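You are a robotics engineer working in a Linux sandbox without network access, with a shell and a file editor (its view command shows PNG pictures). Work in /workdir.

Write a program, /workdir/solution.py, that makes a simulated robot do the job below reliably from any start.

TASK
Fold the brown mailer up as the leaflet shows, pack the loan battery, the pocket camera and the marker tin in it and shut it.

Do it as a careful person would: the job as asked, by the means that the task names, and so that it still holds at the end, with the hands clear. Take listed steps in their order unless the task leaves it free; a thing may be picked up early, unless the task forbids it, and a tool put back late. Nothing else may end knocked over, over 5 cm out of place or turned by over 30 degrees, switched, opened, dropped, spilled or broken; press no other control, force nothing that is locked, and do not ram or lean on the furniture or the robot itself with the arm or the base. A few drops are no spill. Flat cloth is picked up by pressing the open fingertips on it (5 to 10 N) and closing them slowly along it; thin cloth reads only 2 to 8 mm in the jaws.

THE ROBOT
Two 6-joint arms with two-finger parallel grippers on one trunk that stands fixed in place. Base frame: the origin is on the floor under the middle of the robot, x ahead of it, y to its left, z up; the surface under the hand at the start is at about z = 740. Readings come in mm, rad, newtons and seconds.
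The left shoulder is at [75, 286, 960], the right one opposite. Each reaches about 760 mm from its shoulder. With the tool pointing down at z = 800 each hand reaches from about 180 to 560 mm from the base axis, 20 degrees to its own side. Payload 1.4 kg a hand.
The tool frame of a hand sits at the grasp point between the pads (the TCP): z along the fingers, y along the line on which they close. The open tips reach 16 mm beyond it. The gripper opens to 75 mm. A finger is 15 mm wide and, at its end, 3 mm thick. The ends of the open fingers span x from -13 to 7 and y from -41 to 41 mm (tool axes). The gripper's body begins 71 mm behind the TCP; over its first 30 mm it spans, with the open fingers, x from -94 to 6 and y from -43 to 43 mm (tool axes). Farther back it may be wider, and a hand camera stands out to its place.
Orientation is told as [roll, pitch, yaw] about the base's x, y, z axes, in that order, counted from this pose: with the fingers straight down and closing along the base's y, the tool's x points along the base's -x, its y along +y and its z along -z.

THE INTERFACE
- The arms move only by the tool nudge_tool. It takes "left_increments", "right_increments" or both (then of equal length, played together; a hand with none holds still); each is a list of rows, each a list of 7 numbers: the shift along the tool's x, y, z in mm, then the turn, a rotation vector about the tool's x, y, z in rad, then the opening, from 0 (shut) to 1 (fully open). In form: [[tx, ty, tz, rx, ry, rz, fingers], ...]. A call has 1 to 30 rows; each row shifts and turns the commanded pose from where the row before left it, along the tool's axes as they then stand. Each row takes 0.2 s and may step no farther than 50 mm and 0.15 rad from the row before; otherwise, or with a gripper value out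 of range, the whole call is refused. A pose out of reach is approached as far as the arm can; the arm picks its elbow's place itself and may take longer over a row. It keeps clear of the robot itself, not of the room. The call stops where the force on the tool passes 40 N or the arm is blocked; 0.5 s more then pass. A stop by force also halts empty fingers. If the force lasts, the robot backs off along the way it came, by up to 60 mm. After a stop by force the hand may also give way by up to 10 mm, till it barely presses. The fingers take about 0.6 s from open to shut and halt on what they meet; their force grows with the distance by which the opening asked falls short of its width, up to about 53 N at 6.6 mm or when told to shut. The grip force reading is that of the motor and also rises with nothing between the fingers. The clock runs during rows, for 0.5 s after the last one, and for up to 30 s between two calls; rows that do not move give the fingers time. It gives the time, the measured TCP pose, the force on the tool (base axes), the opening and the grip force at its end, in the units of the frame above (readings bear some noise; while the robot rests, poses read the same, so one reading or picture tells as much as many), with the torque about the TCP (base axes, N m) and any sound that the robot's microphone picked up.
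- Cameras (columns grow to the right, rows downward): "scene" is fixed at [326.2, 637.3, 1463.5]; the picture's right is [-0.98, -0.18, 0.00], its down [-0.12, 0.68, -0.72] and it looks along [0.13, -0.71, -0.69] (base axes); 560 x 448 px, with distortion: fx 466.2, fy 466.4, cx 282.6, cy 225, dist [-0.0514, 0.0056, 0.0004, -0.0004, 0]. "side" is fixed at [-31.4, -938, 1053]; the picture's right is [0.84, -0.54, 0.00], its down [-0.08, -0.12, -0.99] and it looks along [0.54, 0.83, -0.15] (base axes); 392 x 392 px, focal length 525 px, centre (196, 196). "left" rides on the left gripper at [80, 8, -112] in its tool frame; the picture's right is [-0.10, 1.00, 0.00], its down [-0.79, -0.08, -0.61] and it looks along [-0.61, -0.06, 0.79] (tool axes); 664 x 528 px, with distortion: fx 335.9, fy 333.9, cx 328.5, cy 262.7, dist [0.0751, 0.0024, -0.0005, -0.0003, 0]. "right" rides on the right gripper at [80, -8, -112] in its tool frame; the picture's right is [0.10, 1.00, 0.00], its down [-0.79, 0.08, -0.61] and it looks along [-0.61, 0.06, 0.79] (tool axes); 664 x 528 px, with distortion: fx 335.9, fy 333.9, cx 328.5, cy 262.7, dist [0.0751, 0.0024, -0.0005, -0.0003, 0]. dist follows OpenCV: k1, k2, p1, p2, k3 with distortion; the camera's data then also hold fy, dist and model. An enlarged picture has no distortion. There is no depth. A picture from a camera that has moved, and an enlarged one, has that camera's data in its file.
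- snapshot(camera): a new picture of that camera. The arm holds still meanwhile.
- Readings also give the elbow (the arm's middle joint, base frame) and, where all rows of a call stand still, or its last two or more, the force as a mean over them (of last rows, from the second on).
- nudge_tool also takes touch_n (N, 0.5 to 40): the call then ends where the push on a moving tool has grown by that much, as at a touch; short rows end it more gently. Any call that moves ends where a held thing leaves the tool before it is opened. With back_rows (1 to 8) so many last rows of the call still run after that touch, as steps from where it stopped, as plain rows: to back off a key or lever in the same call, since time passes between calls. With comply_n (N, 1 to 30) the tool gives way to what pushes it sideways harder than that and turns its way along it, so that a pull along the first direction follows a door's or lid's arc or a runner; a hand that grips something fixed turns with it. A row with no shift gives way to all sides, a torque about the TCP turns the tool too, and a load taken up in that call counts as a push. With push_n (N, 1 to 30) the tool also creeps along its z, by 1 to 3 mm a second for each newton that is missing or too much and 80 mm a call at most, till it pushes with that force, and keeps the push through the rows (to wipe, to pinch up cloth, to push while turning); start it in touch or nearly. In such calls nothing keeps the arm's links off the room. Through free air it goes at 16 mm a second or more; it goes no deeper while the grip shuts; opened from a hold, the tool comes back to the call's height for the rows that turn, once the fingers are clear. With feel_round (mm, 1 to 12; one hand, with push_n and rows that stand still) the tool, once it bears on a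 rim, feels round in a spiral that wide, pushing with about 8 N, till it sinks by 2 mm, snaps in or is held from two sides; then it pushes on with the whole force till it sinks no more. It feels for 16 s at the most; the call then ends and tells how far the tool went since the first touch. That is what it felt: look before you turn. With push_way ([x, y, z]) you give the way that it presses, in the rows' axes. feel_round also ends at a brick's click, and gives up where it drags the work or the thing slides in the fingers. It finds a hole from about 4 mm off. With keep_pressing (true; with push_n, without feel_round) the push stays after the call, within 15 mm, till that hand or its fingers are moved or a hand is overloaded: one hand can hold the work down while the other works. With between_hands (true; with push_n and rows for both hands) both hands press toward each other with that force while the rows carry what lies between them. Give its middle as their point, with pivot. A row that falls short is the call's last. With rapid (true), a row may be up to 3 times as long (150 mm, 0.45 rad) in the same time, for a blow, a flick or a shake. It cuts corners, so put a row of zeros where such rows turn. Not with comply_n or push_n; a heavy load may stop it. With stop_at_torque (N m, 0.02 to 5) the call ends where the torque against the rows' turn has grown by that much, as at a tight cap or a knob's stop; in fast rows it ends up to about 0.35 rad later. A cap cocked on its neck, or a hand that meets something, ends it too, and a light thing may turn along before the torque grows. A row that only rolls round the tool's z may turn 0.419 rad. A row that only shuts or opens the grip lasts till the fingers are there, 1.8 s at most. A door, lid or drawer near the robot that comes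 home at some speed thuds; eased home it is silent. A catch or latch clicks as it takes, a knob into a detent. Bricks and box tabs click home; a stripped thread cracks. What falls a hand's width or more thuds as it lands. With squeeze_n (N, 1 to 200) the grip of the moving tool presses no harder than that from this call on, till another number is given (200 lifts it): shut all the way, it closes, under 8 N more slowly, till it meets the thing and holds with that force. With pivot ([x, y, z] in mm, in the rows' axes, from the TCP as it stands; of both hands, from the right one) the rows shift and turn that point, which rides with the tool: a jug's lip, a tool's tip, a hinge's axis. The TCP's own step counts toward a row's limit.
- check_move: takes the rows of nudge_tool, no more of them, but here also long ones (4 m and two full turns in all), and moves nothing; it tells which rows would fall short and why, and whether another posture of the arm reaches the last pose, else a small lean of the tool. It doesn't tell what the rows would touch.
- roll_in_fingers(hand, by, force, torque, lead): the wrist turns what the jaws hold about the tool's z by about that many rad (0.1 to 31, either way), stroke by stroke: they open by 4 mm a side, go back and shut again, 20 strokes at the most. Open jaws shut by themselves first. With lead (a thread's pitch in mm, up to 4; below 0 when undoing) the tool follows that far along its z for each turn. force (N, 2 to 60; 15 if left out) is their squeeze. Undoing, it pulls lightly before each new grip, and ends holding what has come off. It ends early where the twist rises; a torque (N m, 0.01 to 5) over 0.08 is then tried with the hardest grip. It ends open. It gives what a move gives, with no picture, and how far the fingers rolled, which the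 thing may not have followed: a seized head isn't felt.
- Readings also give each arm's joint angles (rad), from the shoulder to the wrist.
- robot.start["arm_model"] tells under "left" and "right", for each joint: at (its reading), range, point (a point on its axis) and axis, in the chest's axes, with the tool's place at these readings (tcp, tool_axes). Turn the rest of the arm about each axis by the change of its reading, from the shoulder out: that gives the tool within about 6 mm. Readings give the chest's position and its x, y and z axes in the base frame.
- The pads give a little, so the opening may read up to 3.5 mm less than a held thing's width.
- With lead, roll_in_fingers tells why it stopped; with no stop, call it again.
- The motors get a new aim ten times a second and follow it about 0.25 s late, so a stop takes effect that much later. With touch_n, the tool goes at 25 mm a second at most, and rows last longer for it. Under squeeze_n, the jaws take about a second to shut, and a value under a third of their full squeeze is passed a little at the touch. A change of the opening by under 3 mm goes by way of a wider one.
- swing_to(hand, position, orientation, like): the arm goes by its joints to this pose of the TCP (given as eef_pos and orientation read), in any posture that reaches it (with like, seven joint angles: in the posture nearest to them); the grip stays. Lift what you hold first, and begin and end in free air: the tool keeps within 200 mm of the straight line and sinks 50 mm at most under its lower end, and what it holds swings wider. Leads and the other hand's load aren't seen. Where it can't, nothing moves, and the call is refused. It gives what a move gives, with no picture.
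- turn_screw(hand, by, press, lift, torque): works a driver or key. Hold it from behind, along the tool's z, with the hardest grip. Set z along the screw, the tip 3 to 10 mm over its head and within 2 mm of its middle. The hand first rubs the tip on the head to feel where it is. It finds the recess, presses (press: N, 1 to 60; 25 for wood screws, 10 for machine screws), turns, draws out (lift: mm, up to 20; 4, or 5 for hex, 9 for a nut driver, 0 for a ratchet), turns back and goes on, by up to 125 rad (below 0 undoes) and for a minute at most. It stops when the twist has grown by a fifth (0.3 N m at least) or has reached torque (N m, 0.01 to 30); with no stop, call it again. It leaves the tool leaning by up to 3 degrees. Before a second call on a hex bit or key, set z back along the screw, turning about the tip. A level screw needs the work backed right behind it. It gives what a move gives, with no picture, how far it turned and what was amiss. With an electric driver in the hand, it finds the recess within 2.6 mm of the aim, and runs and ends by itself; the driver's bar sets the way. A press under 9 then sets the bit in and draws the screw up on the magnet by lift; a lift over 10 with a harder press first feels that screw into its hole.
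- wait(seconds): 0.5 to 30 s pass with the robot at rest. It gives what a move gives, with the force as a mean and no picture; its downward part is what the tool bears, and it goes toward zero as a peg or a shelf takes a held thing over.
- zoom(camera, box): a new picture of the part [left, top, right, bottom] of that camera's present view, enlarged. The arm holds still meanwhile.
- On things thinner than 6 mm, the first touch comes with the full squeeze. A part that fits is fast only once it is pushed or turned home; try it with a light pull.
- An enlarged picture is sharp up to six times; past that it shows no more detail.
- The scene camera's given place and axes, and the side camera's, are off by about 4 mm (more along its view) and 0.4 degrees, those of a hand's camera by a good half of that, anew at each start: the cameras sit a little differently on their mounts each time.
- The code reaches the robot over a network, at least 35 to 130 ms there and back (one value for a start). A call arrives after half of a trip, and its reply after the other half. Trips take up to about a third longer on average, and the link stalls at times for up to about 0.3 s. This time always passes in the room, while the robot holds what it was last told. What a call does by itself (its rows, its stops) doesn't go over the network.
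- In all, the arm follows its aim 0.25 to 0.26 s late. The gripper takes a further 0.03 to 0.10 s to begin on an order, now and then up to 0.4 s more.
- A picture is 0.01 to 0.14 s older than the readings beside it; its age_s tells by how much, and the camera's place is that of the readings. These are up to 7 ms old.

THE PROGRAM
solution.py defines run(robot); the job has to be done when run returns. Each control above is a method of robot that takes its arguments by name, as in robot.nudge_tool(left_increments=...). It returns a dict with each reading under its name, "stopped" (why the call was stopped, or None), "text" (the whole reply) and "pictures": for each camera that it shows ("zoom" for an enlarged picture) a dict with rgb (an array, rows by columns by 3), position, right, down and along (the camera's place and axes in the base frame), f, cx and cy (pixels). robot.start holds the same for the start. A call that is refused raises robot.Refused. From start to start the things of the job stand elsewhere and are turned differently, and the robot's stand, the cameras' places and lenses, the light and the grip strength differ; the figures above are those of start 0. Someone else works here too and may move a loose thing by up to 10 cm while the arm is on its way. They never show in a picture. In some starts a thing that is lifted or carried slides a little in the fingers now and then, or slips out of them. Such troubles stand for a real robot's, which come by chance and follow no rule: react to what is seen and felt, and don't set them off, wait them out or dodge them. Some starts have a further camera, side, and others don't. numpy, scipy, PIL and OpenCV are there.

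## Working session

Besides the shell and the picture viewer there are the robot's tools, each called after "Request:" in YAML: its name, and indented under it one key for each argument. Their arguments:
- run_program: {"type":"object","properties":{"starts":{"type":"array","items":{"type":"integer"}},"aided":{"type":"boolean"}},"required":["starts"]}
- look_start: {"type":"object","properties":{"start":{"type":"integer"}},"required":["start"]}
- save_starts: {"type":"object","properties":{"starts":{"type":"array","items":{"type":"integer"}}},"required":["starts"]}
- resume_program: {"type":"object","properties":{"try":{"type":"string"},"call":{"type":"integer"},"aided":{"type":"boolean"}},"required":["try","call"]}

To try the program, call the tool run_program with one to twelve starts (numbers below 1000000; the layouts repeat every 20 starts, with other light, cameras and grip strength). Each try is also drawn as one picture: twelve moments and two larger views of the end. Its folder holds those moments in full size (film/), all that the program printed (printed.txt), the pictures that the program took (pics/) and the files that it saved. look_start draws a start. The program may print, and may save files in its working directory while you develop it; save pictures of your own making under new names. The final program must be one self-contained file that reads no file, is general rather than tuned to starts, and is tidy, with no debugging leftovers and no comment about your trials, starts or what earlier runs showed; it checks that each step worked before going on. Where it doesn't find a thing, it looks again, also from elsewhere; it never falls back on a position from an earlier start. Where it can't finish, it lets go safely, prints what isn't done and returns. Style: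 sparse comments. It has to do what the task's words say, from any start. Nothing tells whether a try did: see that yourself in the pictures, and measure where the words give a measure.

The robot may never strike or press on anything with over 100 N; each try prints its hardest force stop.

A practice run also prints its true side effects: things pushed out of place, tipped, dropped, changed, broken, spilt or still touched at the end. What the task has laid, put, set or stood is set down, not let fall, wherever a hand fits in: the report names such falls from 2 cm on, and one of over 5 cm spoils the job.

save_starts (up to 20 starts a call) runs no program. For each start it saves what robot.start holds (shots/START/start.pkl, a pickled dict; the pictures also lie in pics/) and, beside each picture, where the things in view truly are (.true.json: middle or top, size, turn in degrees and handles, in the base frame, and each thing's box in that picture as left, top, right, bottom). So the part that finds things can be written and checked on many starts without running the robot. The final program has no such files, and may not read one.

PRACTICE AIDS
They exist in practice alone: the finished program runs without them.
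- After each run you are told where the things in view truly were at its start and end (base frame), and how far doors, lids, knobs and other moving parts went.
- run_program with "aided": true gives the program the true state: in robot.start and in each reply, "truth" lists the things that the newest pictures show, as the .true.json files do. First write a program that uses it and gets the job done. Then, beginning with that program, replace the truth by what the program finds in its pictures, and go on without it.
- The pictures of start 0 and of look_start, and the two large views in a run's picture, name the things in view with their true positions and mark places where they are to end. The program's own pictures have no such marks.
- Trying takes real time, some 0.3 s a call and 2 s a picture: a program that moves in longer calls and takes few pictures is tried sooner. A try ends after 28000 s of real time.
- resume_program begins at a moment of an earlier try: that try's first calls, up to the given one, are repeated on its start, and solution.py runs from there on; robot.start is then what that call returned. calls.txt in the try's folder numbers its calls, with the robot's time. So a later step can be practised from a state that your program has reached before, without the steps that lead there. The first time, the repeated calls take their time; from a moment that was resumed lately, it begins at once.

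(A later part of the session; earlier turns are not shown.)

```bash
cd /workdir/dev; ls -la; wc -l *.py; cat a_kin.py b_model.py
```

```text
total 776
drwxr-xr-x 3 agent agent   4096 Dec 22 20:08 .
drwxr-xr-x 7 agent agent   4096 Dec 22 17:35 ..
drwxr-xr-x 2 agent agent   4096 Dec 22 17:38 __pycache__
-rw-r--r-- 1 agent agent   4522 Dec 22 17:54 a_kin.py
-rw-r--r-- 1 agent agent   3524 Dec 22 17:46 b_model.py
-rw-r--r-- 1 agent agent    391 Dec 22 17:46 build.py
-rw-r--r-- 1 agent agent   3993 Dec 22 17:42 c1.py
-rw-r--r-- 1 agent agent   1813 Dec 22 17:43 c2.py
-rw-r--r-- 1 agent agent    381 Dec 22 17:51 c2b.py
-rw-r--r-- 1 agent agent    726 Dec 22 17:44 c3.py
-rw-r--r-- 1 agent agent   2731 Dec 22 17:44 c4.py
-rw-r--r-- 1 agent agent   1569 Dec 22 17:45 c5.py
-rw-r--r-- 1 agent agent   7774 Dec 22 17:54 c_vision.py
-rw-r--r-- 1 agent agent   9238 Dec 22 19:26 d_rig.py
-rw-r--r-- 1 agent agent   6229 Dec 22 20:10 devtools.py
-rw-r--r-- 1 agent agent   1610 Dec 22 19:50 dry.py
-rw-r--r-- 1 agent agent   1401 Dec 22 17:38 e1.py
-rw-r--r-- 1 agent agent   2047 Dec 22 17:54 e_setup.py
-rw-r--r-- 1 agent agent 297629 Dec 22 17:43 fit_004_start1.pkl
-rw-r--r-- 1 agent agent 214724 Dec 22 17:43 fit_004_start16.pkl
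-rw-r--r-- 1 agent agent   6911 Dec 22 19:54 g_bench.py
-rw-r--r-- 1 agent agent   5263 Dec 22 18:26 geo.py
-rw-r--r-- 1 agent agent   1403 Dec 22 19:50 h_items.py
-rw-r--r-- 1 agent agent   1992 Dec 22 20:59 i_fold.py
-rw-r--r-- 1 agent agent   1292 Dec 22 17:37 kin0.py
-rw-r--r-- 1 agent agent  37411 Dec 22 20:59 lib.py
-rw-r--r-- 1 agent agent   1049 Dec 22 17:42 mont.py
-rw-r--r-- 1 agent agent    522 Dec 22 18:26 off.py
-rw-r--r-- 1 agent agent    342 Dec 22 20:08 q.py
-rw-r--r-- 1 agent agent   2654 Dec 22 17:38 rig0.py
-rw-r--r-- 1 agent agent  45715 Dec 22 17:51 sets.pkl
-rw-r--r-- 1 agent agent    644 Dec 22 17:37 t1.py
-rw-r--r-- 1 agent agent    712 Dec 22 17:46 t2.py
-rw-r--r-- 1 agent agent    607 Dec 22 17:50 t3.py
-rw-r--r-- 1 agent agent    890 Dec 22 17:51 t4.py
-rw-r--r-- 1 agent agent   1544 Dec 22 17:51 t5.py
-rw-r--r-- 1 agent agent   1584 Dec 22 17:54 x1.py
-rw-r--r-- 1 agent agent   1866 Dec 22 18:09 x2.py
-rw-r--r-- 1 agent agent   4146 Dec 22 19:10 x3.py
-rw-r--r-- 1 agent agent   2620 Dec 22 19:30 x4.py
-rw-r--r-- 1 agent agent    937 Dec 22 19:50 x5.py
-rw-r--r-- 1 agent agent   1246 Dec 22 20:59 x6.py
   150 a_kin.py
    77 b_model.py
     7 build.py
    56 c1.py
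    27 c2.py
     8 c2b.py
    15 c3.py
    39 c4.py
    25 c5.py
   167 c_vision.py
   204 d_rig.py
   105 devtools.py
    28 dry.py
    28 e1.py
    43 e_setup.py
   144 g_bench.py
    77 geo.py
    38 h_items.py
    45 i_fold.py
    28 kin0.py
   868 lib.py
    16 mont.py
    11 off.py
     4 q.py
    51 rig0.py
    17 t1.py
     9 t2.py
     8 t3.py
    14 t4.py
    21 t5.py
    24 x1.py
    31 x2.py
    63 x3.py
    34 x4.py
    15 x5.py
    17 x6.py
  2514 total
import numpy as np
import cv2
from scipy.optimize import least_squares
from scipy.spatial.transform import Rotation

HANDS = ('left', 'right')
SIDE = {'left': 1, 'right': -1}
TABLE = 740.0
UP = np.array([0.0, 0.0, 1.0])
DOWN_AXES = np.diag([-1.0, 1.0, -1.0])
JOINT_ZERO = np.array([0, 0, 1, 1, 1, 0]) * np.pi / 2
STIFFNESS = np.array([80.0, 80, 80, 10, 10, 10])
JOINT_LOW = np.array([-2.583, -1.535, 0.035, -1.535, 0.035, -2.059])
JOINT_HIGH = np.array([3.019, 2.059, 3.054, 1.535, 3.106, 2.059])


# ---------------------------------------------------------------- geometry

def vec(*a):
    return np.array(a, float)


def unit(v):
    v = np.asarray(v, float)
    return v / np.linalg.norm(v)


def rot(v):
    return cv2.Rodrigues(np.asarray(v, float).reshape(3))[0]


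def rotvec(R):
    return Rotation.from_matrix(R).as_rotvec()


def pose(R=None, p=None):
    T = np.eye(4)
    if R is not None:
        T[:3, :3] = R
    if p is not None:
        T[:3, 3] = p
    return T


def inv(T):
    return pose(T[:3, :3].T, -T[:3, :3].T @ T[:3, 3])


def apply(T, p):
    return np.asarray(p, float) @ T[:3, :3].T + T[:3, 3]


def about(point, turn):
    R = rot(turn)
    return pose(R, point - R @ np.asarray(point, float))


def nudged(x):
    return pose(rot(x[3:6]), x[:3])


def difference(T):
    return np.r_[T[:3, 3], cv2.Rodrigues(T[:3, :3])[0].ravel()]


def shifted(T, d):
    return pose(T[:3, :3], T[:3, 3] + d)


def planar(x, y, yaw, z=TABLE):
    return pose(rot([0, 0, yaw]), [x, y, z])


def yaw_of(T):
    return float(np.arctan2(T[1, 0], T[0, 0]))


def wrap(a):
    return (a + np.pi) % (2 * np.pi) - np.pi


def blend(A, B, t):
    return pose(A[:3, :3] @ rot(t * rotvec(A[:3, :3].T @ B[:3, :3])), A[:3, 3] + t * (B[:3, 3] - A[:3, 3]))


def gap(A, B):
    return np.linalg.norm(A[:3, 3] - B[:3, 3]), np.linalg.norm(rotvec(A[:3, :3].T @ B[:3, :3]))


# ---------------------------------------------------------------- arm kinematics

def joint_axes(hand):
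    s = SIDE[hand]
    return np.array([[0, 0, -s], [0, 1, 0], [0, 1, 0], [0, 1, 0], [s, 0, 0], [0, 0, s]], float)


def chain(hand, q, base=np.zeros(6), longer=(0, 0)):
    """Frames of the six joints and of the tool."""
    offsets = ([0, 0, 0], [20, 0, 0], [0, 0, 264 + longer[0]], [245 + longer[1], 0, 60], [0, 0, -74], [0, 0, 0])
    T, frames = shifted(nudged(base), [60, 300 * SIDE[hand], 960]), []
    for offset, turn in zip(offsets, joint_axes(hand) * (q - JOINT_ZERO)[:, None]):
        T = T @ pose(rot(turn), offset)
        frames.append(T)
    return frames + [T @ pose(DOWN_AXES, [-44, 0, -166.3])]


def forward(hand, q):
    return chain(hand, q)[-1]


def jacobian(hand, q, point):
    """How a point of the tool moves with each joint, in mm a radian."""
    frames = chain(hand, q)
    at = apply(frames[-1], point)
    return np.column_stack([np.cross(F[:3, :3] @ axis, at - F[:3, 3]) for F, axis in zip(frames, joint_axes(hand))])


def weight_torques(q):
    """Rough torques of the arm's own weight, in N m."""
    forearm, wrist = q[1] + q[2] - np.pi / 2, q[1] + q[2] + q[3] - np.pi
    hand = -1.3 * np.sin(wrist) + 0.1 * np.cos(wrist)
    elbow = hand + 4.7 * np.cos(forearm) + 1.3 * np.sin(forearm)
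    return vec(0, elbow + 7.8 * np.sin(q[1]), elbow, hand, -0.55 * np.cos(wrist) * (q[4] - np.pi / 2), 0)


def inverse(hand, T):
    """Joint angles for a tool pose, and their least distance from a limit (below 0: out of reach)."""
    s = SIDE[hand]
    w = apply(T, [-44, 0, -166.3]) - [60, 300 * s, 960]
    heading = np.arctan2(w[1], w[0])
    R = rot([0, 0, -heading]) @ T[:3, :3] @ DOWN_AXES
    side = -np.arcsin(np.clip(R[1, 2], -1, 1))
    pitch = np.arctan2(R[0, 2], R[2, 2])
    roll = np.arctan2(R[1, 0], R[1, 1])
    r, h = np.hypot(w[0], w[1]) - 20 + 74 * np.sin(pitch), w[2] + 74 * np.cos(pitch)
    a, b, d = 264.0, np.hypot(245, 60), np.hypot(r, h)
    bend = np.arccos(np.clip((d * d - a * a - b * b) / (2 * a * b), -1, 1))
    q1 = np.arctan2(r, h) - np.arctan2(b * np.sin(bend), a + b * np.cos(bend))
    q2 = bend + np.arctan2(60, 245)
    q = vec(-s * heading, q1, q2, wrap(pitch - q1 - q2 + np.pi), np.pi / 2 + s * side, s * roll)
    return q, min((q - JOINT_LOW).min(), (JOINT_HIGH - q).min(), (a + b - 4 - d) / 100)


def joints_of(reply, hand):
    return np.delete(np.array(reply[hand + '_joint angles'], float), 2)


def reading_of(reply, hand):
    return pose(Rotation.from_euler('xyz', reply[hand + '_orientation']).as_matrix() @ DOWN_AXES,
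                reply[hand + '_eef_pos'])


# ---------------------------------------------------------------- the mailer
# Mailer frame: origin on the table under the middle of the base, u along the front wall, v toward the lid.
# A panel on the +u side is named with '+', its mirror image with '-'.

CARD = 1.6


def symmetric(half):
    return half + [(-u, v) for u, v in half[::-1]]


def make_panels():
    ear = [(93.4, 53.2), (136, 53.2), (140.5, 58), (140.5, 85), (116, 99.5), (93.4, 101)]
    middle = {
        'base': (None, (0, 0), (1, 0), symmetric([(95.7, -51), (95.7, 51)])),
        'front': ('base', (0, -51), (-1, 0), symmetric([(5, -93), (9, -96.5), (10.5, -102.7), (93.4, -102.7), (93.4, -51)])),
        'back': ('base', (0, 51), (1, 0), symmetric([(93.4, 51), (93.4, 102.8)])),
        'lid': ('back', (0, 102.8), (1, 0), symmetric([(87.4, 102.8), (87.4, 202.2)])),
        'tuck': ('lid', (0, 202.2), (1, 0), symmetric([(83.3, 202.2), (83.3, 231), (81, 239), (74, 246.5), (65, 248.9)]))}
    sides = {
        'front ear': ('front', 93.4, [(u, -v) for u, v in ear[::-1]]),
        'back ear': ('back', 93.4, ear),
        'outer': ('base', 95.7, [(95.7, -51.6), (147.7, -51.6), (147.7, 51.6), (95.7, 51.6)]),
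        'top': ('outer', 147.7, [(147.7, -48.7), (152.6, -48.5), (152.6, 48.5), (147.7, 48.7)]),
        'inner': ('top', 152.6, [(152.6, -48.5), (203.3, -45.4), (203.3, 45.4), (152.6, 48.5)]),
        'wing': ('lid', 87.4, [(87.4, 104), (96, 106), (107, 113), (116, 123), (124, 134), (131.4, 147), (131.4, 182),
                               (87.4, 197.6)])}
    panels = {name: (parent, vec(*at, CARD / 2), vec(*axis, 0), np.array(outline, float))
              for name, (parent, at, axis, outline) in middle.items()}
    for s, mark in ((1, '+'), (-1, '-')):
        for name, (parent, u, outline) in sides.items():
            panels[name + mark] = (parent + mark if parent in sides else parent, vec(s * u, 0, CARD / 2), vec(0, -s, 0),
                                   (np.array(outline, float) * [s, 1])[::s])
    return panels


PANELS = make_panels()


def panel_frames(angles):
    """Where each panel lies in the mailer frame, given the crease angles in degrees."""
    frames = {}
    for name, (parent, at, axis, _) in PANELS.items():
        frames[name] = np.eye(4) if parent is None else frames[parent] @ about(at, axis * np.radians(angles.get(name, 0)))
    return frames


def edge_samples(outline, step):
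    points, normals = [], []
    for a, b in zip(outline, np.roll(outline, -1, 0)):
        length = np.linalg.norm(b - a)
        if length > 8:
            d = (b - a) / length
            n = max(1, int((length - 5) / step))
            for t in 2.5 + (np.arange(n) + 0.5) / n * (length - 5):
                points.append([*(a + d * t), 0])
                normals.append([d[1], -d[0], 0])
    return np.array(points), np.array(normals)


def inside(outline, p):
    a, b = outline[:, None], np.roll(outline, -1, 0)[:, None]
    rise = b[..., 1] - a[..., 1]
    cross = a[..., 0] + (p[:, 1] - a[..., 1]) * (b[..., 0] - a[..., 0]) / np.where(rise == 0, 1e-9, rise)
    return (((a[..., 1] > p[:, 1]) != (b[..., 1] > p[:, 1])) & (p[:, 0] < cross)).sum(0) % 2 == 1


def blank_rim():
    parts = [edge_samples(panel[3], 5) for panel in PANELS.values()]
    points, normals = (np.vstack(x) for x in zip(*parts))
    free = ~np.any([inside(panel[3], points + k * normals) for panel in PANELS.values() for k in (1, 6)], 0)
    return points[free] + [0, 0, CARD], normals[free]


RIM, RIM_NORMALS = blank_rim()
```

```bash
cd /workdir/dev; cat d_rig.py g_bench.py
```

```text
# ---------------------------------------------------------------- the two arms

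class Unfinished(Exception):
    pass


# An arm's errors: joint offsets, tool, base, link lengths, sag under its weight, play in the first joint.
ERROR_SPREAD = np.r_[[0.02, 0.02, 0.02, 0.05, 0.05, 0.05], [1.5] * 3, [0.004] * 3, [5, 5, 3, 0.008, 0.008, 1e-4], [1.5] * 2,
                     [0.001, 0.002, 0.004, 0.004], 0.001]
ERROR_USUAL = np.r_[np.zeros(6), -1, np.zeros(13), [0.0005, 0.002, 0.004, 0.001], -0.0015]
TIP = vec(0, 0, 15.6)
FREE = np.zeros(3)


class Arm:
    """One arm's command and its calibration. Poses are true poses in the base frame unless named otherwise."""
    contact = TIP

    def __init__(self, hand, start):
        self.hand = hand
        self.command = reading_of(start, hand)
        self.mount = inv(self.command) @ View(start['pictures'][hand]).given
        self.error = ERROR_USUAL.copy()
        self.slack = np.radians([0.15, 0.4, 0.38, 0.3, 0.28, 0.25])
        self.lead = np.zeros(6)
        self.trim = np.zeros(6)
        self.aim = self.q = joints_of(start, hand)
        self.grip = 1.0
        self.push = np.zeros(3)

    def true(self, q, error=None, way=0.0):
        e = self.error if error is None else error
        sag = np.r_[e[24] * way, e[20:24] * (weight_torques(q) - [0, 9, 4, 0, 0, 0])[1:5], 0]
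        return chain(self.hand, q + e[:6] + sag, e[12:18], e[18:20])[-1] @ nudged(e[6:12])

    def solve(self, T):
        """Joint readings for a pose, and their margin to the limits."""
        q = inverse(self.hand, T)[0] - self.error[:6]
        for _ in range(3):
            q, margin = inverse(self.hand, T @ inv(self.true(q)) @ forward(self.hand, q))
        return q, margin

    @property
    def way(self):
        return self.lead[0] / self.slack[0]

    @property
    def pose(self):
        return self.true(self.q, way=self.way)

    @property
    def target(self):
        return self.true(self.aim)

    def row(self, T, grip, push):
        """The nudge row to a pose. Each joint's aim leads by its friction, and by what the push at the tips needs."""
        q = self.solve(T)[0]
        self.lead = np.clip(self.lead + 2 * (q - self.aim), -self.slack, self.slack)
        give = push @ jacobian(self.hand, q, self.contact) / 1000 / STIFFNESS
        command = forward(self.hand, np.clip(q + self.lead + self.trim + give, JOINT_LOW, JOINT_HIGH))
        step = inv(self.command) @ command
        shift, turn = step[:3, 3], rotvec(step[:3, :3])
        share = min(1.0, 49 / (np.linalg.norm(shift) + 1e-9), 0.148 / (np.linalg.norm(turn) + 1e-9))
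        self.command = self.command @ pose(rot(share * turn), share * shift)
        self.aim, self.grip, self.push = q, grip, push
        return [float(x) for x in (*(share * shift), *(share * turn), np.clip(grip, 0, 1))]


class Rig:
    def __init__(self, robot):
        self.robot = robot
        self.reply = robot.start
        self.arms = {hand: Arm(hand, robot.start) for hand in HANDS}
        self.gains = {}
        self.sightings = []
        self.sounds = []

    def __getitem__(self, hand):
        return self.arms[hand]

    def read(self, reply):
        self.reply = reply
        for hand, arm in self.arms.items():
            arm.q = (joints_of(reply, hand) + inverse(hand, reading_of(reply, hand))[0]) / 2

    def play(self, paths, **options):
        """Runs lists of (pose, opening, push), one a row; False if the robot stopped on the way."""
        count = max(len(path) for path in paths.values())
        for first in range(0, count, 30):
            rows = {hand + '_increments': [self[hand].row(*path[min(i, len(path) - 1)])
                                           for i in range(first, min(count, first + 30))]
                    for hand, path in paths.items()}
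            self.read(self.robot.nudge_tool(**rows, **options))
            if self.reply['stopped']:
                print('stopped:', self.reply['stopped'])
                for hand in paths:
                    arm = self[hand]
                    arm.command, arm.aim = reading_of(self.reply, hand), arm.q
                    arm.lead, arm.push = np.zeros(6), FREE
                return False
        return True

    def line(self, hand, *stops, step=25, turn=0.11):
        """Straight legs through the stops. A stop is a pose, an opening, a push, or a tuple of those."""
        arm = self[hand]
        now, path = [arm.grip, arm.push, arm.target], []
        for stop in stops:
            new = list(now)
            for part in stop if isinstance(stop, tuple) else (stop,):
                new[np.ndim(part)] = part
            distance, angle = gap(now[2], new[2])
            n = int(np.ceil(max(distance / step, angle / turn, abs(new[0] - now[0]) * 3, np.linalg.norm(new[1] - now[1]) / 4, 0.5)))
            path += [(blend(now[2], new[2], t), now[0] + (new[0] - now[0]) * t, now[1] + (new[1] - now[1]) * t)
                     for t in np.arange(1, n + 1) / n]
            now = new
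        return path

    def sweep(self, hand, goal, grip=None, start=None):
        """A path that is straight in the joint angles."""
        arm = self[hand]
        a, b = arm.aim if start is None else arm.solve(start)[0], arm.solve(goal)[0]
        fine = [arm.true(q) for q in np.linspace(a, b, 9)]
        steps = np.array([gap(A, B) for A, B in zip(fine, fine[1:])])
        n = int(np.ceil(8 * (steps / [38, 0.125]).max() + 0.01))
        return [(arm.true(q), arm.grip if grip is None else grip, FREE) for q in np.linspace(a, b, n + 1)[1:]]

    def move(self, hand, *stops, **pace):
        return self.play({hand: self.line(hand, *stops, **pace)})

    def force(self, hand):
        return np.array(self.reply[hand + '_contact_force'], float)

    def width(self, hand):
        return self.reply[hand + '_grip_width']

    def look(self, camera, box=None):
        if box is None:
            picture = self.robot.snapshot(camera=camera)['pictures'][camera]
        else:
            picture = self.robot.zoom(camera=camera, box=[float(x) for x in box])['pictures']['zoom']
        place = self[camera].pose @ self[camera].mount if camera in HANDS else None
        if camera not in self.gains:
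            self.gains[camera] = colour_gains(View(picture))
        view = View(picture, place, self.gains[camera])
        view.camera = camera
        view.hands = {hand: (arm.pose, self.width(hand)) for hand, arm in self.arms.items()}
        return view

    def calibrate(self, places, spreads):
        """Fits the arms' errors and the blank's places to all sightings; returns the places."""
        n = len(ERROR_SPREAD)
        noise = np.diag(np.r_[np.full(3, 0.4), np.full(3, 0.0015)] ** 2)

        def place(index, y):
            return places[index] @ planar(*(y * spreads[index] * [1, 1, 0.002]), 0)

        def miss(sighting, y):
            hand, q, way, index, seen, _ = sighting
            camera = self[hand].true(q, ERROR_USUAL + y[:n] * ERROR_SPREAD, way) @ self[hand].mount
            return difference(inv(camera) @ place(index, y[n:]) @ inv(seen))
        x = np.r_[np.concatenate([(self[hand].error - ERROR_USUAL) / ERROR_SPREAD for hand in HANDS]), np.zeros(3 * len(places))]
        for turn in range(5):
            normal, slope, sizes = np.eye(len(x)), x.copy(), []
            for sighting in self.sightings:
                own = np.r_[HANDS.index(sighting[0]) * n + np.arange(n), 2 * n + 3 * sighting[3] + np.arange(3)]
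                r = miss(sighting, x[own])
                J = np.column_stack([miss(sighting, x[own] + d) - r for d in 0.01 * np.eye(n + 3)]) / 0.01
                weight = np.linalg.inv(sighting[5] + noise)
                sizes.append(np.sqrt(r @ weight @ r / 6))
                weight /= 1 + (sizes[-1] / 3) ** 2 if turn > 1 else 1
                normal[np.ix_(own, own)] += J.T @ weight @ J
                slope[own] += J.T @ weight @ r
            x -= np.linalg.solve(normal, slope)
        for hand, y in zip(HANDS, x[:2 * n].reshape(2, n)):
            self[hand].error = ERROR_USUAL + y * ERROR_SPREAD
        self.misfit = float(np.median(sizes))
        return [place(i, y) for i, y in enumerate(x[2 * n:].reshape(-1, 3))]

    def learn_friction(self, hand, samples):
        """Takes the joints' friction and the command's offset from (lead, lag) pairs of free moves."""
        arm = self[hand]
        ways, lags = (np.array(x) for x in zip(*samples))
        for j in range(6):
            A = np.column_stack([ways[:, j], np.ones(len(ways))])
            more, offset = np.linalg.solve(A.T @ A + np.diag([1.5, 0.5]), A.T @ lags[:, j])
            arm.slack[j] = np.clip(arm.slack[j] + more, 0.001, 0.02)
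            arm.trim[j] += offset


def tool_axes(z, x):
    z = unit(z)
    x = unit(np.asarray(x, float) - z * np.dot(x, z))
    return np.column_stack([x, np.cross(z, x), z])


def leaning(heading, lean, twist=0.0):
    """Tool axes, in degrees: the fingers lean toward a heading; untwisted, the camera trails that heading."""
    return rot([0, 0, np.radians(heading)]) @ rot([0, -np.radians(lean), 0]) @ rot([0, 0, np.radians(twist)]) @ DOWN_AXES


def parked(hand):
    return pose(leaning(0, 0), [290, 330 * SIDE[hand], 960])


# ---------------------------------------------------------------- working at the mailer
# Side s is +1 for the right hand, which works at +u, and -1 for the left. Moves are written for the right hand
# and mirrored for the left. An attitude is (heading, lean, twist) in degrees; heading 0 points along v, 90 along -u.

HAND = {1: 'right', -1: 'left'}


def way(angle):
    return vec(np.cos(np.radians(angle)), np.sin(np.radians(angle)))


def shut_fingers():
    """Points on the outside of the shut fingers, in the tool frame."""
    z = np.r_[15.6, 14, np.arange(12, -58, -2.0)]
    back = np.interp(-z, [-15.6, -12, 10, 40, 58], [-6, -10, -32, -62, -90])
    half = np.interp(-z, [-15.6, -12, 10, 40, 58], [2.4, 3.8, 7.7, 20, 30])
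    return np.vstack([np.column_stack([6 + t * (back - 6), s * half, z]) for t in np.linspace(0, 1, 6) for s in (1, -1)])


FINGERS = shut_fingers()
MARK = {1: '+', -1: '-'}


class Bench:
    def __init__(self, rig, place):
        self.rig, self.place = rig, place
        self.angles = {}

    def tip(self, s, point, attitude, contact=TIP):
        heading, lean, twist = attitude
        R = self.place[:3, :3] @ leaning(90 + s * heading, lean, s * twist)
        return pose(R, apply(self.place, np.multiply(point, [s, 1, 1])) - R @ np.multiply(contact, [1, s, 1]))

    def behind(self, s, panel, angles, spot, attitude, force=0.0, fixed='base', face=-1):
        """The pose and push with which the shut fingers bear on a panel's outer face, their tip behind a spot of it."""
        frames = panel_frames(angles)
        F = self.place @ inv(frames[fixed]) @ frames[panel]
        T = self.tip(s, (0, 0, 0), attitude)
        T = shifted(T, apply(F, [s * spot[0], spot[1], CARD / 2]) - apply(T, TIP))
        points = apply(inv(F) @ T, FINGERS)
        depth = (-face * (points[inside(PANELS[panel][3], points), 2] - CARD / 2)).max() + CARD / 2
        return shifted(T, face * depth * F[:3, 2]), -face * force * F[:3, 2]

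    def push(self, s, *force):
        return self.place[:3, :3] @ np.multiply(force, [s, 1, 1])

    def reached(self, s, contact=TIP):
        return apply(inv(self.place) @ self.rig[HAND[s]].pose, np.multiply(contact, [1, s, 1])) * [s, 1, 1]

    def go(self, s, *stops, **pace):
        return self.rig.move(HAND[s], *stops, **pace)

    def bring(self, s, T, grip=None, above=30, clear=110):
        """Takes a hand over the top to a pose; it travels at the given height above the table at least."""
        rig, hand = self.rig, HAND[s]
        now, over = rig[hand].target, shifted(T, above * UP)
        up, down = (shifted(X, max(0, TABLE + clear - X[2, 3]) * UP) for X in (now, over))
        rig.play({hand: rig.line(hand, FREE, up) + rig.sweep(hand, down, grip, up)
                  + [(X, rig[hand].grip if grip is None else grip, FREE) for X in between(down, over, 25) + between(over, T, 12)]})

    def hold(self, s, spot, attitude=(50, 36, 0), force=14, clear=110):
        """Presses the card down with the shut fingers."""
        self.bring(s, self.tip(s, (*spot, CARD + 1.0), attitude, (4, 0, 15.6)), 0.0, 15, clear)
        self.go(s, -force * UP)

    def rest(self, s):
        self.bring(s, self.tip(s, (235, -60, 170), (55, 15, 0)), 1.0, 0, 150)


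def between(A, B, step):
    n = int(np.ceil(gap(A, B)[0] / step))
    return [blend(A, B, (i + 1) / n) for i in range(n)]


def heading_to(hand, p):
    return np.degrees(np.arctan2(p[1] - 300 * SIDE[hand], p[0] - 60))


def distance_to(hand, p):
    return np.hypot(p[0] - 60, p[1] - 300 * SIDE[hand])


# ---------------------------------------------------------------- sliding the blank

BLANK_MIDDLE = vec(0, 50, 0)
DRAG_SPOTS = [vec(s * u, v, CARD) for s in (1, -1) for u, v in ((178, 0), (122, 0), (60, -77), (115, -72), (115, 75), (105, 165), (50, 222))]


def on_the_way(start, goal, t):
    """The blank's pose part of the way to a goal, turning about its middle."""
    a, b = apply(start, BLANK_MIDDLE), apply(goal, BLANK_MIDDLE)
    yaw = yaw_of(start) + t * wrap(yaw_of(goal) - yaw_of(start))
    return planar(*(a + t * (b - a))[:2], yaw) @ pose(p=-BLANK_MIDDLE)


def drag_pose(hand, p):
    R = leaning(heading_to(hand, p), np.clip((distance_to(hand, p) - 215) / 6, 0, 38))
    return pose(R, p - R @ [4, 0, 15.6])


def drag_room(left, right, edge):
    """How much room two pressing fingertips have to spare, in mm."""
    return min(left[1] - right[1] - 130, np.linalg.norm(left - right) - 220, left[0] - edge - 25, right[0] - edge - 25,
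               *(min(575 - distance_to(h, p), distance_to(h, p) - 235, p[0] - 235) for h, p in zip(HANDS, (left, right))))


def plan_drag(start, goal, edge):
    """The two spots that carry the blank farthest toward the goal, and the share of the way."""
    shares, best = np.linspace(0, 1, 21), (0, 0, None)
    tracks = [[apply(on_the_way(start, goal, t), spot) for t in shares] for spot in DRAG_SPOTS]
    for a, left in zip(DRAG_SPOTS, tracks):
        for b, right in zip(DRAG_SPOTS, tracks):
            room = np.minimum.accumulate([drag_room(p, q, edge) for p, q in zip(left, right)])
            if room[0] > 0:
                last = (room > 0).sum() - 1
                best = max(best, (shares[last], min(room[last], 40) + np.linalg.norm(a - b) / 5, (a, b)), key=lambda x: x[:2])
    return best[2], best[0]


def drag(bench, goal, edge, press=6.0, friction=0.5):
    rig, start = bench.rig, bench.place
    spots, share = plan_drag(start, goal, edge)
    if not share:
        raise Unfinished('the blank cannot be reached with both hands')
    tracks = {hand: [apply(on_the_way(start, goal, t), spot) for t in np.linspace(0, share, 41)] for hand, spot in zip(HANDS, spots)}
    length = max(np.linalg.norm(np.diff(track, axis=0), axis=1).sum() for track in tracks.values())
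    first = {hand: drag_pose(hand, tracks[hand][0]) for hand in HANDS}
    rig.play({hand: rig.sweep(hand, shifted(first[hand], 70 * UP), 0.0) for hand in HANDS})
    rig.play({hand: rig.line(hand, shifted(first[hand], 15 * UP), first[hand], -press * UP, step=14) for hand in HANDS})
    shares = np.linspace(0, share, int(length / 9) + 3)
    paths = {}
    for hand, spot in zip(HANDS, spots):
        track = np.array([apply(on_the_way(start, goal, t), spot) for t in shares])
        steps = np.diff(track, axis=0)
        pulls = steps / np.maximum(np.linalg.norm(steps, axis=1), 2)[:, None] * friction * press
        paths[hand] = [(drag_pose(hand, p), 0.0, pull - press * UP) for p, pull in zip(track[1:], pulls)]
        paths[hand].append(paths[hand][-1])
    rig.play(paths)
    ends = [apply(rig[hand].pose, [4, 0, 15.6]) for hand in HANDS]
    print('drag', spots, share, [e - tracks[h][-1] for h, e in zip(HANDS, ends)])
    rig.play({hand: rig.line(hand, (drag_pose(hand, p), FREE), shifted(drag_pose(hand, p), 70 * UP)) for hand, p in zip(HANDS, ends)})
    bench.place = on_the_way(start, goal, share)
```

```bash
cd /workdir/dev; cat i_fold.py x6.py devtools.py
```

```text
# ---------------------------------------------------------------- folding

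def catch_flap(bench, s):
    """Pushes on a side flap's edge and carries it up by friction, till the crease of the wall top gives."""
    def at(angle, radius):
        out, up = way(angle)
        return bench.tip(s, (95.7 + radius * out, 22, radius * up), (0, 0, 0))

    def press(angle, along, lift=0.0):
        out, up = way(angle)
        return bench.push(s, -along * out - lift * up, 0, lift * out - along * up)
    bench.bring(s, at(0, 114), 0.0, 12)
    bench.go(s, -2 * UP, (at(0, 108.5), press(0, 4.2, -2)), step=12)
    bench.go(s, *[(at(a, r + 1), press(a, 2, 0.3)) for a, r in ((5, 106), (10, 105), (15, 104), (22, 102), (30, 98), (40, 92))], step=3)
    bench.go(s, (at(25, 112), FREE), at(25, 135), step=10)


LID_ATTITUDE = (78, 76, -90)


def prop_up(bench, s):
    """One hand tilts the blank by its raised flap, so that the other can slip its fingers under the lid."""
    rig, hand = bench.rig, HAND[s]
    pinch = bench.tip(s, (174, 0, 27), (90, 45, -90))

    def tilted(angle, lift):
        return shifted(about(apply(pinch, TIP), bench.place[:3, 0] * np.radians(angle)) @ pinch, lift * UP)
    bench.bring(s, pinch @ pose(p=[0, 0, -35]), 0.8, 10)
    bench.go(s, pinch, step=12)
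    rig.play({hand: [(pinch, 0.0, FREE)] * 5}, squeeze_n=50)
    show(bench, 'pinched %.1f' % rig.width(hand))
    bench.bring(-s, bench.tip(-s, (150, 150, 32), LID_ATTITUDE), 0.0, 25, 60)
    bench.go(s, tilted(22, 50), step=6, turn=0.04)
    show(bench, 'lifted')
    bench.go(-s, bench.tip(-s, (55, 155, 32), LID_ATTITUDE), step=12)
    bench.go(s, tilted(10, 12), step=6, turn=0.04)
    bench.go(s, 0.7, tilted(10, 12) @ pose(p=[0, 0, -45]), step=12)
    show(bench, 'propped')


def by_lid(bench, s, crease, angles, force=0.5):
    bench.go(s, *[bench.behind(s, 'lid', {crease: a}, (55, 155), LID_ATTITUDE, force, 'front' if crease == 'front' else 'base')
                  for a in angles], step=14)
def run(robot):
    b=resume(robot,'024:caught'); rig=b.rig; spy=rig.robot
    try:
        rig['right'].error[14]-=2.5; rig['left'].error[14]-=.6
        b.hold(1,(10,22),(85,50,-90))
        prop_up(b,-1); save(b,'propped')
        b.hold(-1,(-10,-80)); show(b,'held front'); tsee(b); b.angles={'top-':22}
        by_lid(b,1,'front',range(18,51,4)); show(b,'front 50'); spy.wait(seconds=3)
        by_lid(b,1,'front',range(45,14,-5),0); show(b,'front down')
        if not DRY and spy.truth['brown mailer']['tilt']<8: return
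        b.hold(-1,(-10,30),clear=60); show(b,'held base'); tsee(b); b.angles={'top-':22,'front':18}; save(b,'held')
        by_lid(b,1,'back',range(35,71,5)); show(b,'back 70'); b.angles['back']=70; save(b,'back75')
        b.go(-1,FREE,b.tip(-1,(20,10,35),(50,36,0)),b.tip(-1,(110,-35,50),(50,36,0))); b.hold(-1,(122,-30),(80,46,-90),clear=50); show(b,'held flap'); tsee(b); b.angles={'top-':22,'front':18}
        by_lid(b,1,'back',range(75,156,5),.6); show(b,'back 155'); spy.wait(seconds=10)
        by_lid(b,1,'back',range(145,60,-10),0); show(b,'back rel'); b.angles['back']=90
        b.go(1,shifted(rig['right'].target,b.push(1,110,0,30))); b.rest(1); show(b,'rest'); save(b,'backdone')
    finally: spy.save()

import pickle, time, os, copy
np.set_printoptions(precision=1,suppress=True,linewidth=200)
STRICT=False
class Spy:
    """dev wrapper: counts calls, logs pictures and replies"""
    def __init__(s,robot,n=0):
        s.r=robot; s.start=robot.start; s.Refused=robot.Refused; s.n=n; s.log=[]; s.tag=''; s.truth={}; s.calls=[]; s.note(robot.start)
    def note(s,r):
        for t in r.get('truth') or []: s.truth[t['name']]=dict(t,n=s.n)
    def __getattr__(s,k):
        def f(**a):
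            r=getattr(s.r,k)(**a); s.n+=1; s.note(r)
            s.calls.append((s.n,k,a,{x:y for x,y in r.items() if x not in('pictures',)}))
            for c,p in r.get('pictures',{}).items():
                s.log.append(dict(cam=a.get('camera',c),pic=p,tag=f'{s.n} {s.tag}',truth=r.get('truth'),n=s.n,hands={h:(s.rig[h].pose,s.rig.width(h)) for h in HANDS},mount={h:s.rig[h].mount for h in HANDS}))
            ex=[x for x in r if 'sound' in x or 'hear' in x or 'microphone' in x]
            if r.get('stopped') and STRICT: s.save(); raise SystemExit('STOP at %d %s'%(s.n,r['stopped']))
            if ex: print('   SOUND',s.n,[(x,r[x]) for x in ex])
            return r
        return f
    def save(s):
        pickle.dump(s.log,open('log.pkl','wb')); pickle.dump(s.calls,open('calls.pkl','wb'))
def angles(spy,age=0):
    return {k[13:]:round(t['now']) for k,t in spy.truth.items() if 'now' in t and k.startswith('brown') and t['n']>=spy.n-age and abs(t['now'])>.5}
def freeze(o):
    if type(o).__name__ in ('Arm','View','Mailer','Item'): return ('@',type(o).__name__,freeze(o.__dict__))
    if type(o).__name__ in ('Rig','Spy'): return ('@@',)
    if isinstance(o,dict): return {k:freeze(v) for k,v in o.items() if k!='pictures'}
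    if isinstance(o,(list,tuple)): return type(o)(freeze(v) for v in o)
    return o
def thaw(o,rig):
    if isinstance(o,tuple) and len(o) and isinstance(o[0],str) and o[0]=='@':
        c=globals()[o[1]]; x=c.__new__(c); x.__dict__.update(thaw(o[2],rig)); return x
    if isinstance(o,tuple) and len(o) and isinstance(o[0],str) and o[0]=='@@': return rig
    if isinstance(o,dict): return {k:thaw(v,rig) for k,v in o.items()}
    if isinstance(o,(list,tuple)): return type(o)(thaw(v,rig) for v in o)
    return o
def checkpoint(rig,name,**more):
    pickle.dump((rig.robot.n,freeze(rig.__dict__),freeze(more)),open(f'ck_{name}.pkl','wb')); print('CK',name,rig.robot.n,'t',rig.reply['time'])
def restore(robot,path):
    import glob
    if ':' in path: r,nm=path.split(':'); path=sorted(glob.glob(f'/workdir/runs/{r}*'))[0]+f'/ck_{nm}.pkl'
    n,d,more=pickle.load(open(path,'rb')); rig=Rig.__new__(Rig); rig.__dict__.update(thaw(d,rig)); rig.robot=Spy(robot,n); rig.robot.rig=rig
    return rig,thaw(more,rig)
def fresh(robot):
    spy=Spy(robot); rig=Rig(spy); spy.rig=rig; return rig
def zoom_at(rig,cam,P,half):
    c=rig.cams[cam]; u,v=c.project(np.asarray(P,float)); r=half/((P-c.place[:3,3])@c.place[:3,2])*c.focal[0]; H,W=c.size
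    u=np.clip(u,r*1.25,W-r*1.25); v=np.clip(v,r,H-r)
    return rig.look(cam,[u-r*1.25,v-r,u+r*1.25,v+r])
def tip_pose(R,p,at=TIP): return pose(R,np.asarray(p,float)-R@np.asarray(at,float))
def setup_cams(rig):
    rig.cams={}
    for c in ('scene','side'):
        if c in rig.robot.start['pictures']:
            v=View(rig.robot.start['pictures'][c]); v.size=v.rgb.shape[:2]; v.rgb=None; rig.cams[c]=v
def peek(rig,cam,tag='',P=None,half=110):
    rig.robot.tag=tag; v=rig.look(cam) if P is None else zoom_at(rig,cam,P,half); print('  ',rig.robot.n,tag,angles(rig.robot)); return v
def advance(rig,run,upto=10**6):
    """bring a restored rig to a later call of a run"""
    import glob
    for n,k,a,r in pickle.load(open(sorted(glob.glob(f'/workdir/runs/{run}*'))[0]+'/calls.pkl','rb')):
        if n<=rig.robot.n or n>upto: continue
        rig.robot.n=n; rig.robot.note(r)
        if k=='nudge_tool':
            rig.read(r)
            for h in HANDS:
                for row in a.get(h+'_increments',[]):
                    rig[h].command=rig[h].command@nudged(np.array(row[:6])); rig[h].grip=row[6]
                if r['stopped']: rig[h].command=reading_of(r,h)
                rig[h].aim=rig[h].q
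    print('advanced to',rig.robot.n)
TN={'base':'','front':'front wall','back':'back wall','lid':'lid','tuck':'tuck flap'}
for _m,_s in(('+','right'),('-','left')):
    for _a,_b in (('front ear','front ear'),('back ear','back ear'),('outer','outer wall'),('top','wall top'),('inner','inner wall'),('wing','lid wing')): TN[_a+_m]=_s+' '+_b
def tangles(spy,age=10**6):
    return {k:spy.truth['brown mailer '+n]['now'] for k,n in TN.items() if n and 'brown mailer '+n in spy.truth and spy.truth['brown mailer '+n]['n']>=spy.n-age}
def tplace(spy,name='brown mailer'):
    t=spy.truth[name]; return planar(*t['centre'][:2],np.radians(t['yaw']))
def titem(b,name):
    T=b.off@tplace(b.rig.robot,{'battery':'loan battery','camera':'pocket camera','tin':'marker tin'}[name])
    return T@planar(0,0,np.pi/2*(name=='camera'),0)
DRY=False
def show(b,tag,cam='scene',half=230):
    if DRY: return
    rig=b.rig; spy=rig.robot; spy.tag=str(tag)
    if cam=='scene': zoom_at(rig,'scene',apply(b.place,[0,30,40]),half)
    else: rig.look(cam)
    t=spy.truth['brown mailer']; d=difference(inv(b.place)@b.off@tplace(spy))
    print(f" {spy.n} {tag}: ",' '.join(f'{k}={v:.0f}' for k,v in tangles(spy,0).items() if abs(v)>.6),f"| {d[0]:.0f},{d[1]:.0f},{np.degrees(d[5]):.0f} tilt {t['tilt']}" if t['n']==spy.n else '')
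def tsee(b):
    if not DRY: b.place=b.off@tplace(b.rig.robot); b.angles.update(tangles(b.rig.robot))
def save(b,name):
    if not DRY: checkpoint(b.rig,name,**{k:v for k,v in b.__dict__.items() if k!='rig'})
def resume(robot,ck):
    rig,m=restore(robot,ck); b=Bench(rig,m.get('B')); b.__dict__.update(m); return b
def flatsee(b,hands=HANDS):
    if DRY: return
    rig=b.rig; found=[]
    for h in hands:
        vw=rig.look(h); s=fit_blank(vw,b.place,40)
        if s is not None: N=vw.place@s[0]; found.append([N[0,3],N[1,3],yaw_of(N)])
    print('flatsee',[np.array(f)*[1,1,57.3] for f in found],'expected',b.place[:2,3],np.degrees(yaw_of(b.place)).round(1))
    if found: b.place=planar(*np.mean(found,0)); b.off=b.place@inv(tplace(rig.robot))
```

Request:
resume_program:
  try: "024_start7"
  call: 82
  aided: true

```text
start 7: the program ran to its end; ended at 236 s after 38 calls; force stops 0; side effects: kit box is still touched; picture: runs/028_start7/film.png
truly, at the start (base frame, mm): brown mailer middle [395.0, -2.0, 741.0], turned -111.0 degrees; loan battery middle [515.0, 233.0, 753.0], turned 94.0 degrees; brown mailer inside top [398.0, -3.0, 742.0], turned -111.0 degrees; pocket camera middle [550.0, -244.0, 754.0], turned 24.0 degrees; marker tin middle [474.0, -214.0, 752.0], turned -76.0 degrees; marker block middle [359.0, -495.0, 752.0], turned 82.0 degrees; brown mailer front wall middle [323.0, 26.0, 741.0], turned to 0.0 degrees (shut 90.0, open 0.0); brown mailer left front ear middle [366.0, 133.0, 741.0], turned to -0.0 degrees (shut 90.0, open 0.0); marker block middle [359.0, -595.0, 752.0], turned 6.0 degrees; brown mailer right front ear middle [283.0, -82.0, 741.0], turned to -0.0 degrees (shut 90.0, open 0.0); marker block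 middle [414.0, -395.0, 752.0], turned 96.0 degrees; brown mailer left outer wall middle [439.0, 112.0, 741.0], turned to -0.0 degrees (shut 90.0, open 0.0); brown mailer left wall top middle [449.0, 138.0, 741.0], turned to -0.0 degrees (shut 90.0, open 0.0); brown mailer left inner wall middle [459.0, 164.0, 741.0], turned to 0.0 degrees (shut 90.0, open 0.0); marker block middle [359.0, -695.0, 752.0], turned -6.0 degrees; brown mailer right outer wall middle [350.0, -115.0, 741.0], turned to -0.0 degrees (shut 90.0, open 0.0)
truly, at the end (base frame, mm): brown mailer middle [330.0, 62.0, 741.0], turned -104.0 degrees; loan battery middle [515.0, 233.0, 753.0], turned 94.0 degrees; brown mailer inside top [334.0, 61.0, 742.0], turned -104.0 degrees; pocket camera middle [270.0, -287.0, 754.0], turned 81.0 degrees; marker tin middle [271.0, -206.0, 752.0], turned -16.0 degrees; brown mailer left outer wall middle [360.0, 181.0, 741.0], turned to 0.3 degrees (shut 90.0, open 0.0); brown mailer left wall top middle [367.0, 208.0, 742.0], turned to 19.8 degrees (shut 90.0, open 0.0); brown mailer left back ear middle [421.0, 155.0, 763.0], turned to -28.7 degrees (shut 90.0, open 0.0); brown mailer left front ear middle [286.0, 193.0, 748.0], turned to 0.8 degrees (shut 90.0, open 0.0); brown mailer left inner wall middle [373.0, 233.0, 752.0], turned to 0.8 degrees (shut 90.0, open 0.0); brown mailer back wall middle [383.0, 49.0, 767.0], turned to 81.0 degrees (shut 90.0, open 0.0); brown mailer front wall middle [256.0, 81.0, 748.0], turned to 15.1 degrees (shut 90.0, open 0.0); brown mailer left lid wing middle [431.0, 141.0, 842.0], turned to -42.2 degrees (shut 90.0, open 0.0); brown mailer lid middle [394.0, 46.0, 842.0], turned to 1.4 degrees (shut 90.0, open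 0.0); brown mailer right lid wing middle [362.0, -55.0, 844.0], turned to 18.3 degrees (shut 90.0, open 0.0); brown mailer tuck flap middle [403.0, 44.0, 914.0], turned to -0.0 degrees (shut 90.0, open 0.0)
truly, parts that move: brown mailer front wall turns from 90 (shut) to 0 (open) degrees: 0 at the start, 0 to 33.1 on the way, 15.1 at the end; brown mailer left front ear turns from 90 (shut) to 0 (open) degrees: -0 at the start, -0 to 3.7 on the way, 0.8 at the end; brown mailer right front ear turns from 90 (shut) to 0 (open) degrees: -0 at the start, -0 to 1.1 on the way, 0.9 at the end; brown mailer left outer wall turns from 90 (shut) to 0 (open) degrees: -0 at the start, -0 to 6 on the way, 0.3 at the end; brown mailer left wall top turns from 90 (shut) to 0 (open) degrees: -0 at the start, -0 to 37.1 on the way, 19.8 at the end; brown mailer left inner wall turns from 90 (shut) to 0 (open) degrees: 0 at the start, -0.2 to 8.7 on the way, 0.8 at the end; brown mailer right outer wall turns from 90 (shut) to 0 (open) degrees: -0 at the start, -7 to 0.7 on the way, 0 at the end; brown mailer left back ear turns from 90 (shut) to 0 (open) degrees: 0.1 at the start, -52.4 to 0.1 on the way, -28.7 at the end
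 88 pinched 1.2:  front=1 outer-=4 top-=32 inner-=8 | -0,-0,0 tilt 0
 91 lifted:  outer-=5 top-=30 inner-=6 | -2,12,2 tilt 22
 95 propped:  back=2 outer+=-2 wing+=3 front ear-=1 outer-=1 top-=21 inner-=1 | -3,10,1 tilt 15
CK propped 95 t 177.2
 98 held front:  front=12 back=4 front ear+=1 outer+=-2 wing+=9 front ear-=1 outer-=1 | -4,12,2 tilt 18
 100 front 50:  front=33 back=7 lid=2 front ear+=1 outer+=-1 wing+=34 front ear-=1 | -3,-11,2 tilt 43
 103 front down:  front=16 back=2 lid=2 front ear+=1 wing+=21 front ear-=1 | -4,1,2 tilt 16
 106 held base:  front=15 back=21 lid=6 front ear+=1 outer+=1 wing+=38 | -7,0,5 tilt 0
CK held 106 t 199.1
 108 back 70:  front=15 back=62 lid=7 front ear+=1 wing+=28 | 0,1,1 tilt 0
CK back75 108 t 201.5
 112 held flap:  front=15 back=36 lid=2 wing+=18 front ear-=1 outer-=1 top-=20 inner-=1 | -56,-50,-14 tilt 0
 114 back 155:  back=140 lid=10 front ear+=1 back ear+=-3 wing+=18 front ear-=1 back ear-=-52 top-=20 wing-=-74 | -1,-8,-5 tilt 0
 117 back rel:  front=15 back=81 lid=1 wing+=18 front ear-=1 back ear-=-29 top-=20 inner-=1 wing-=-42 | -1,-8,-5 tilt 0
 120 rest:  front=15 back=81 lid=1 wing+=18 front ear-=1 back ear-=-29 top-=20 inner-=1 wing-=-42 | -1,-8,-5 tilt 0
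CK backdone 120 t 235.8
```

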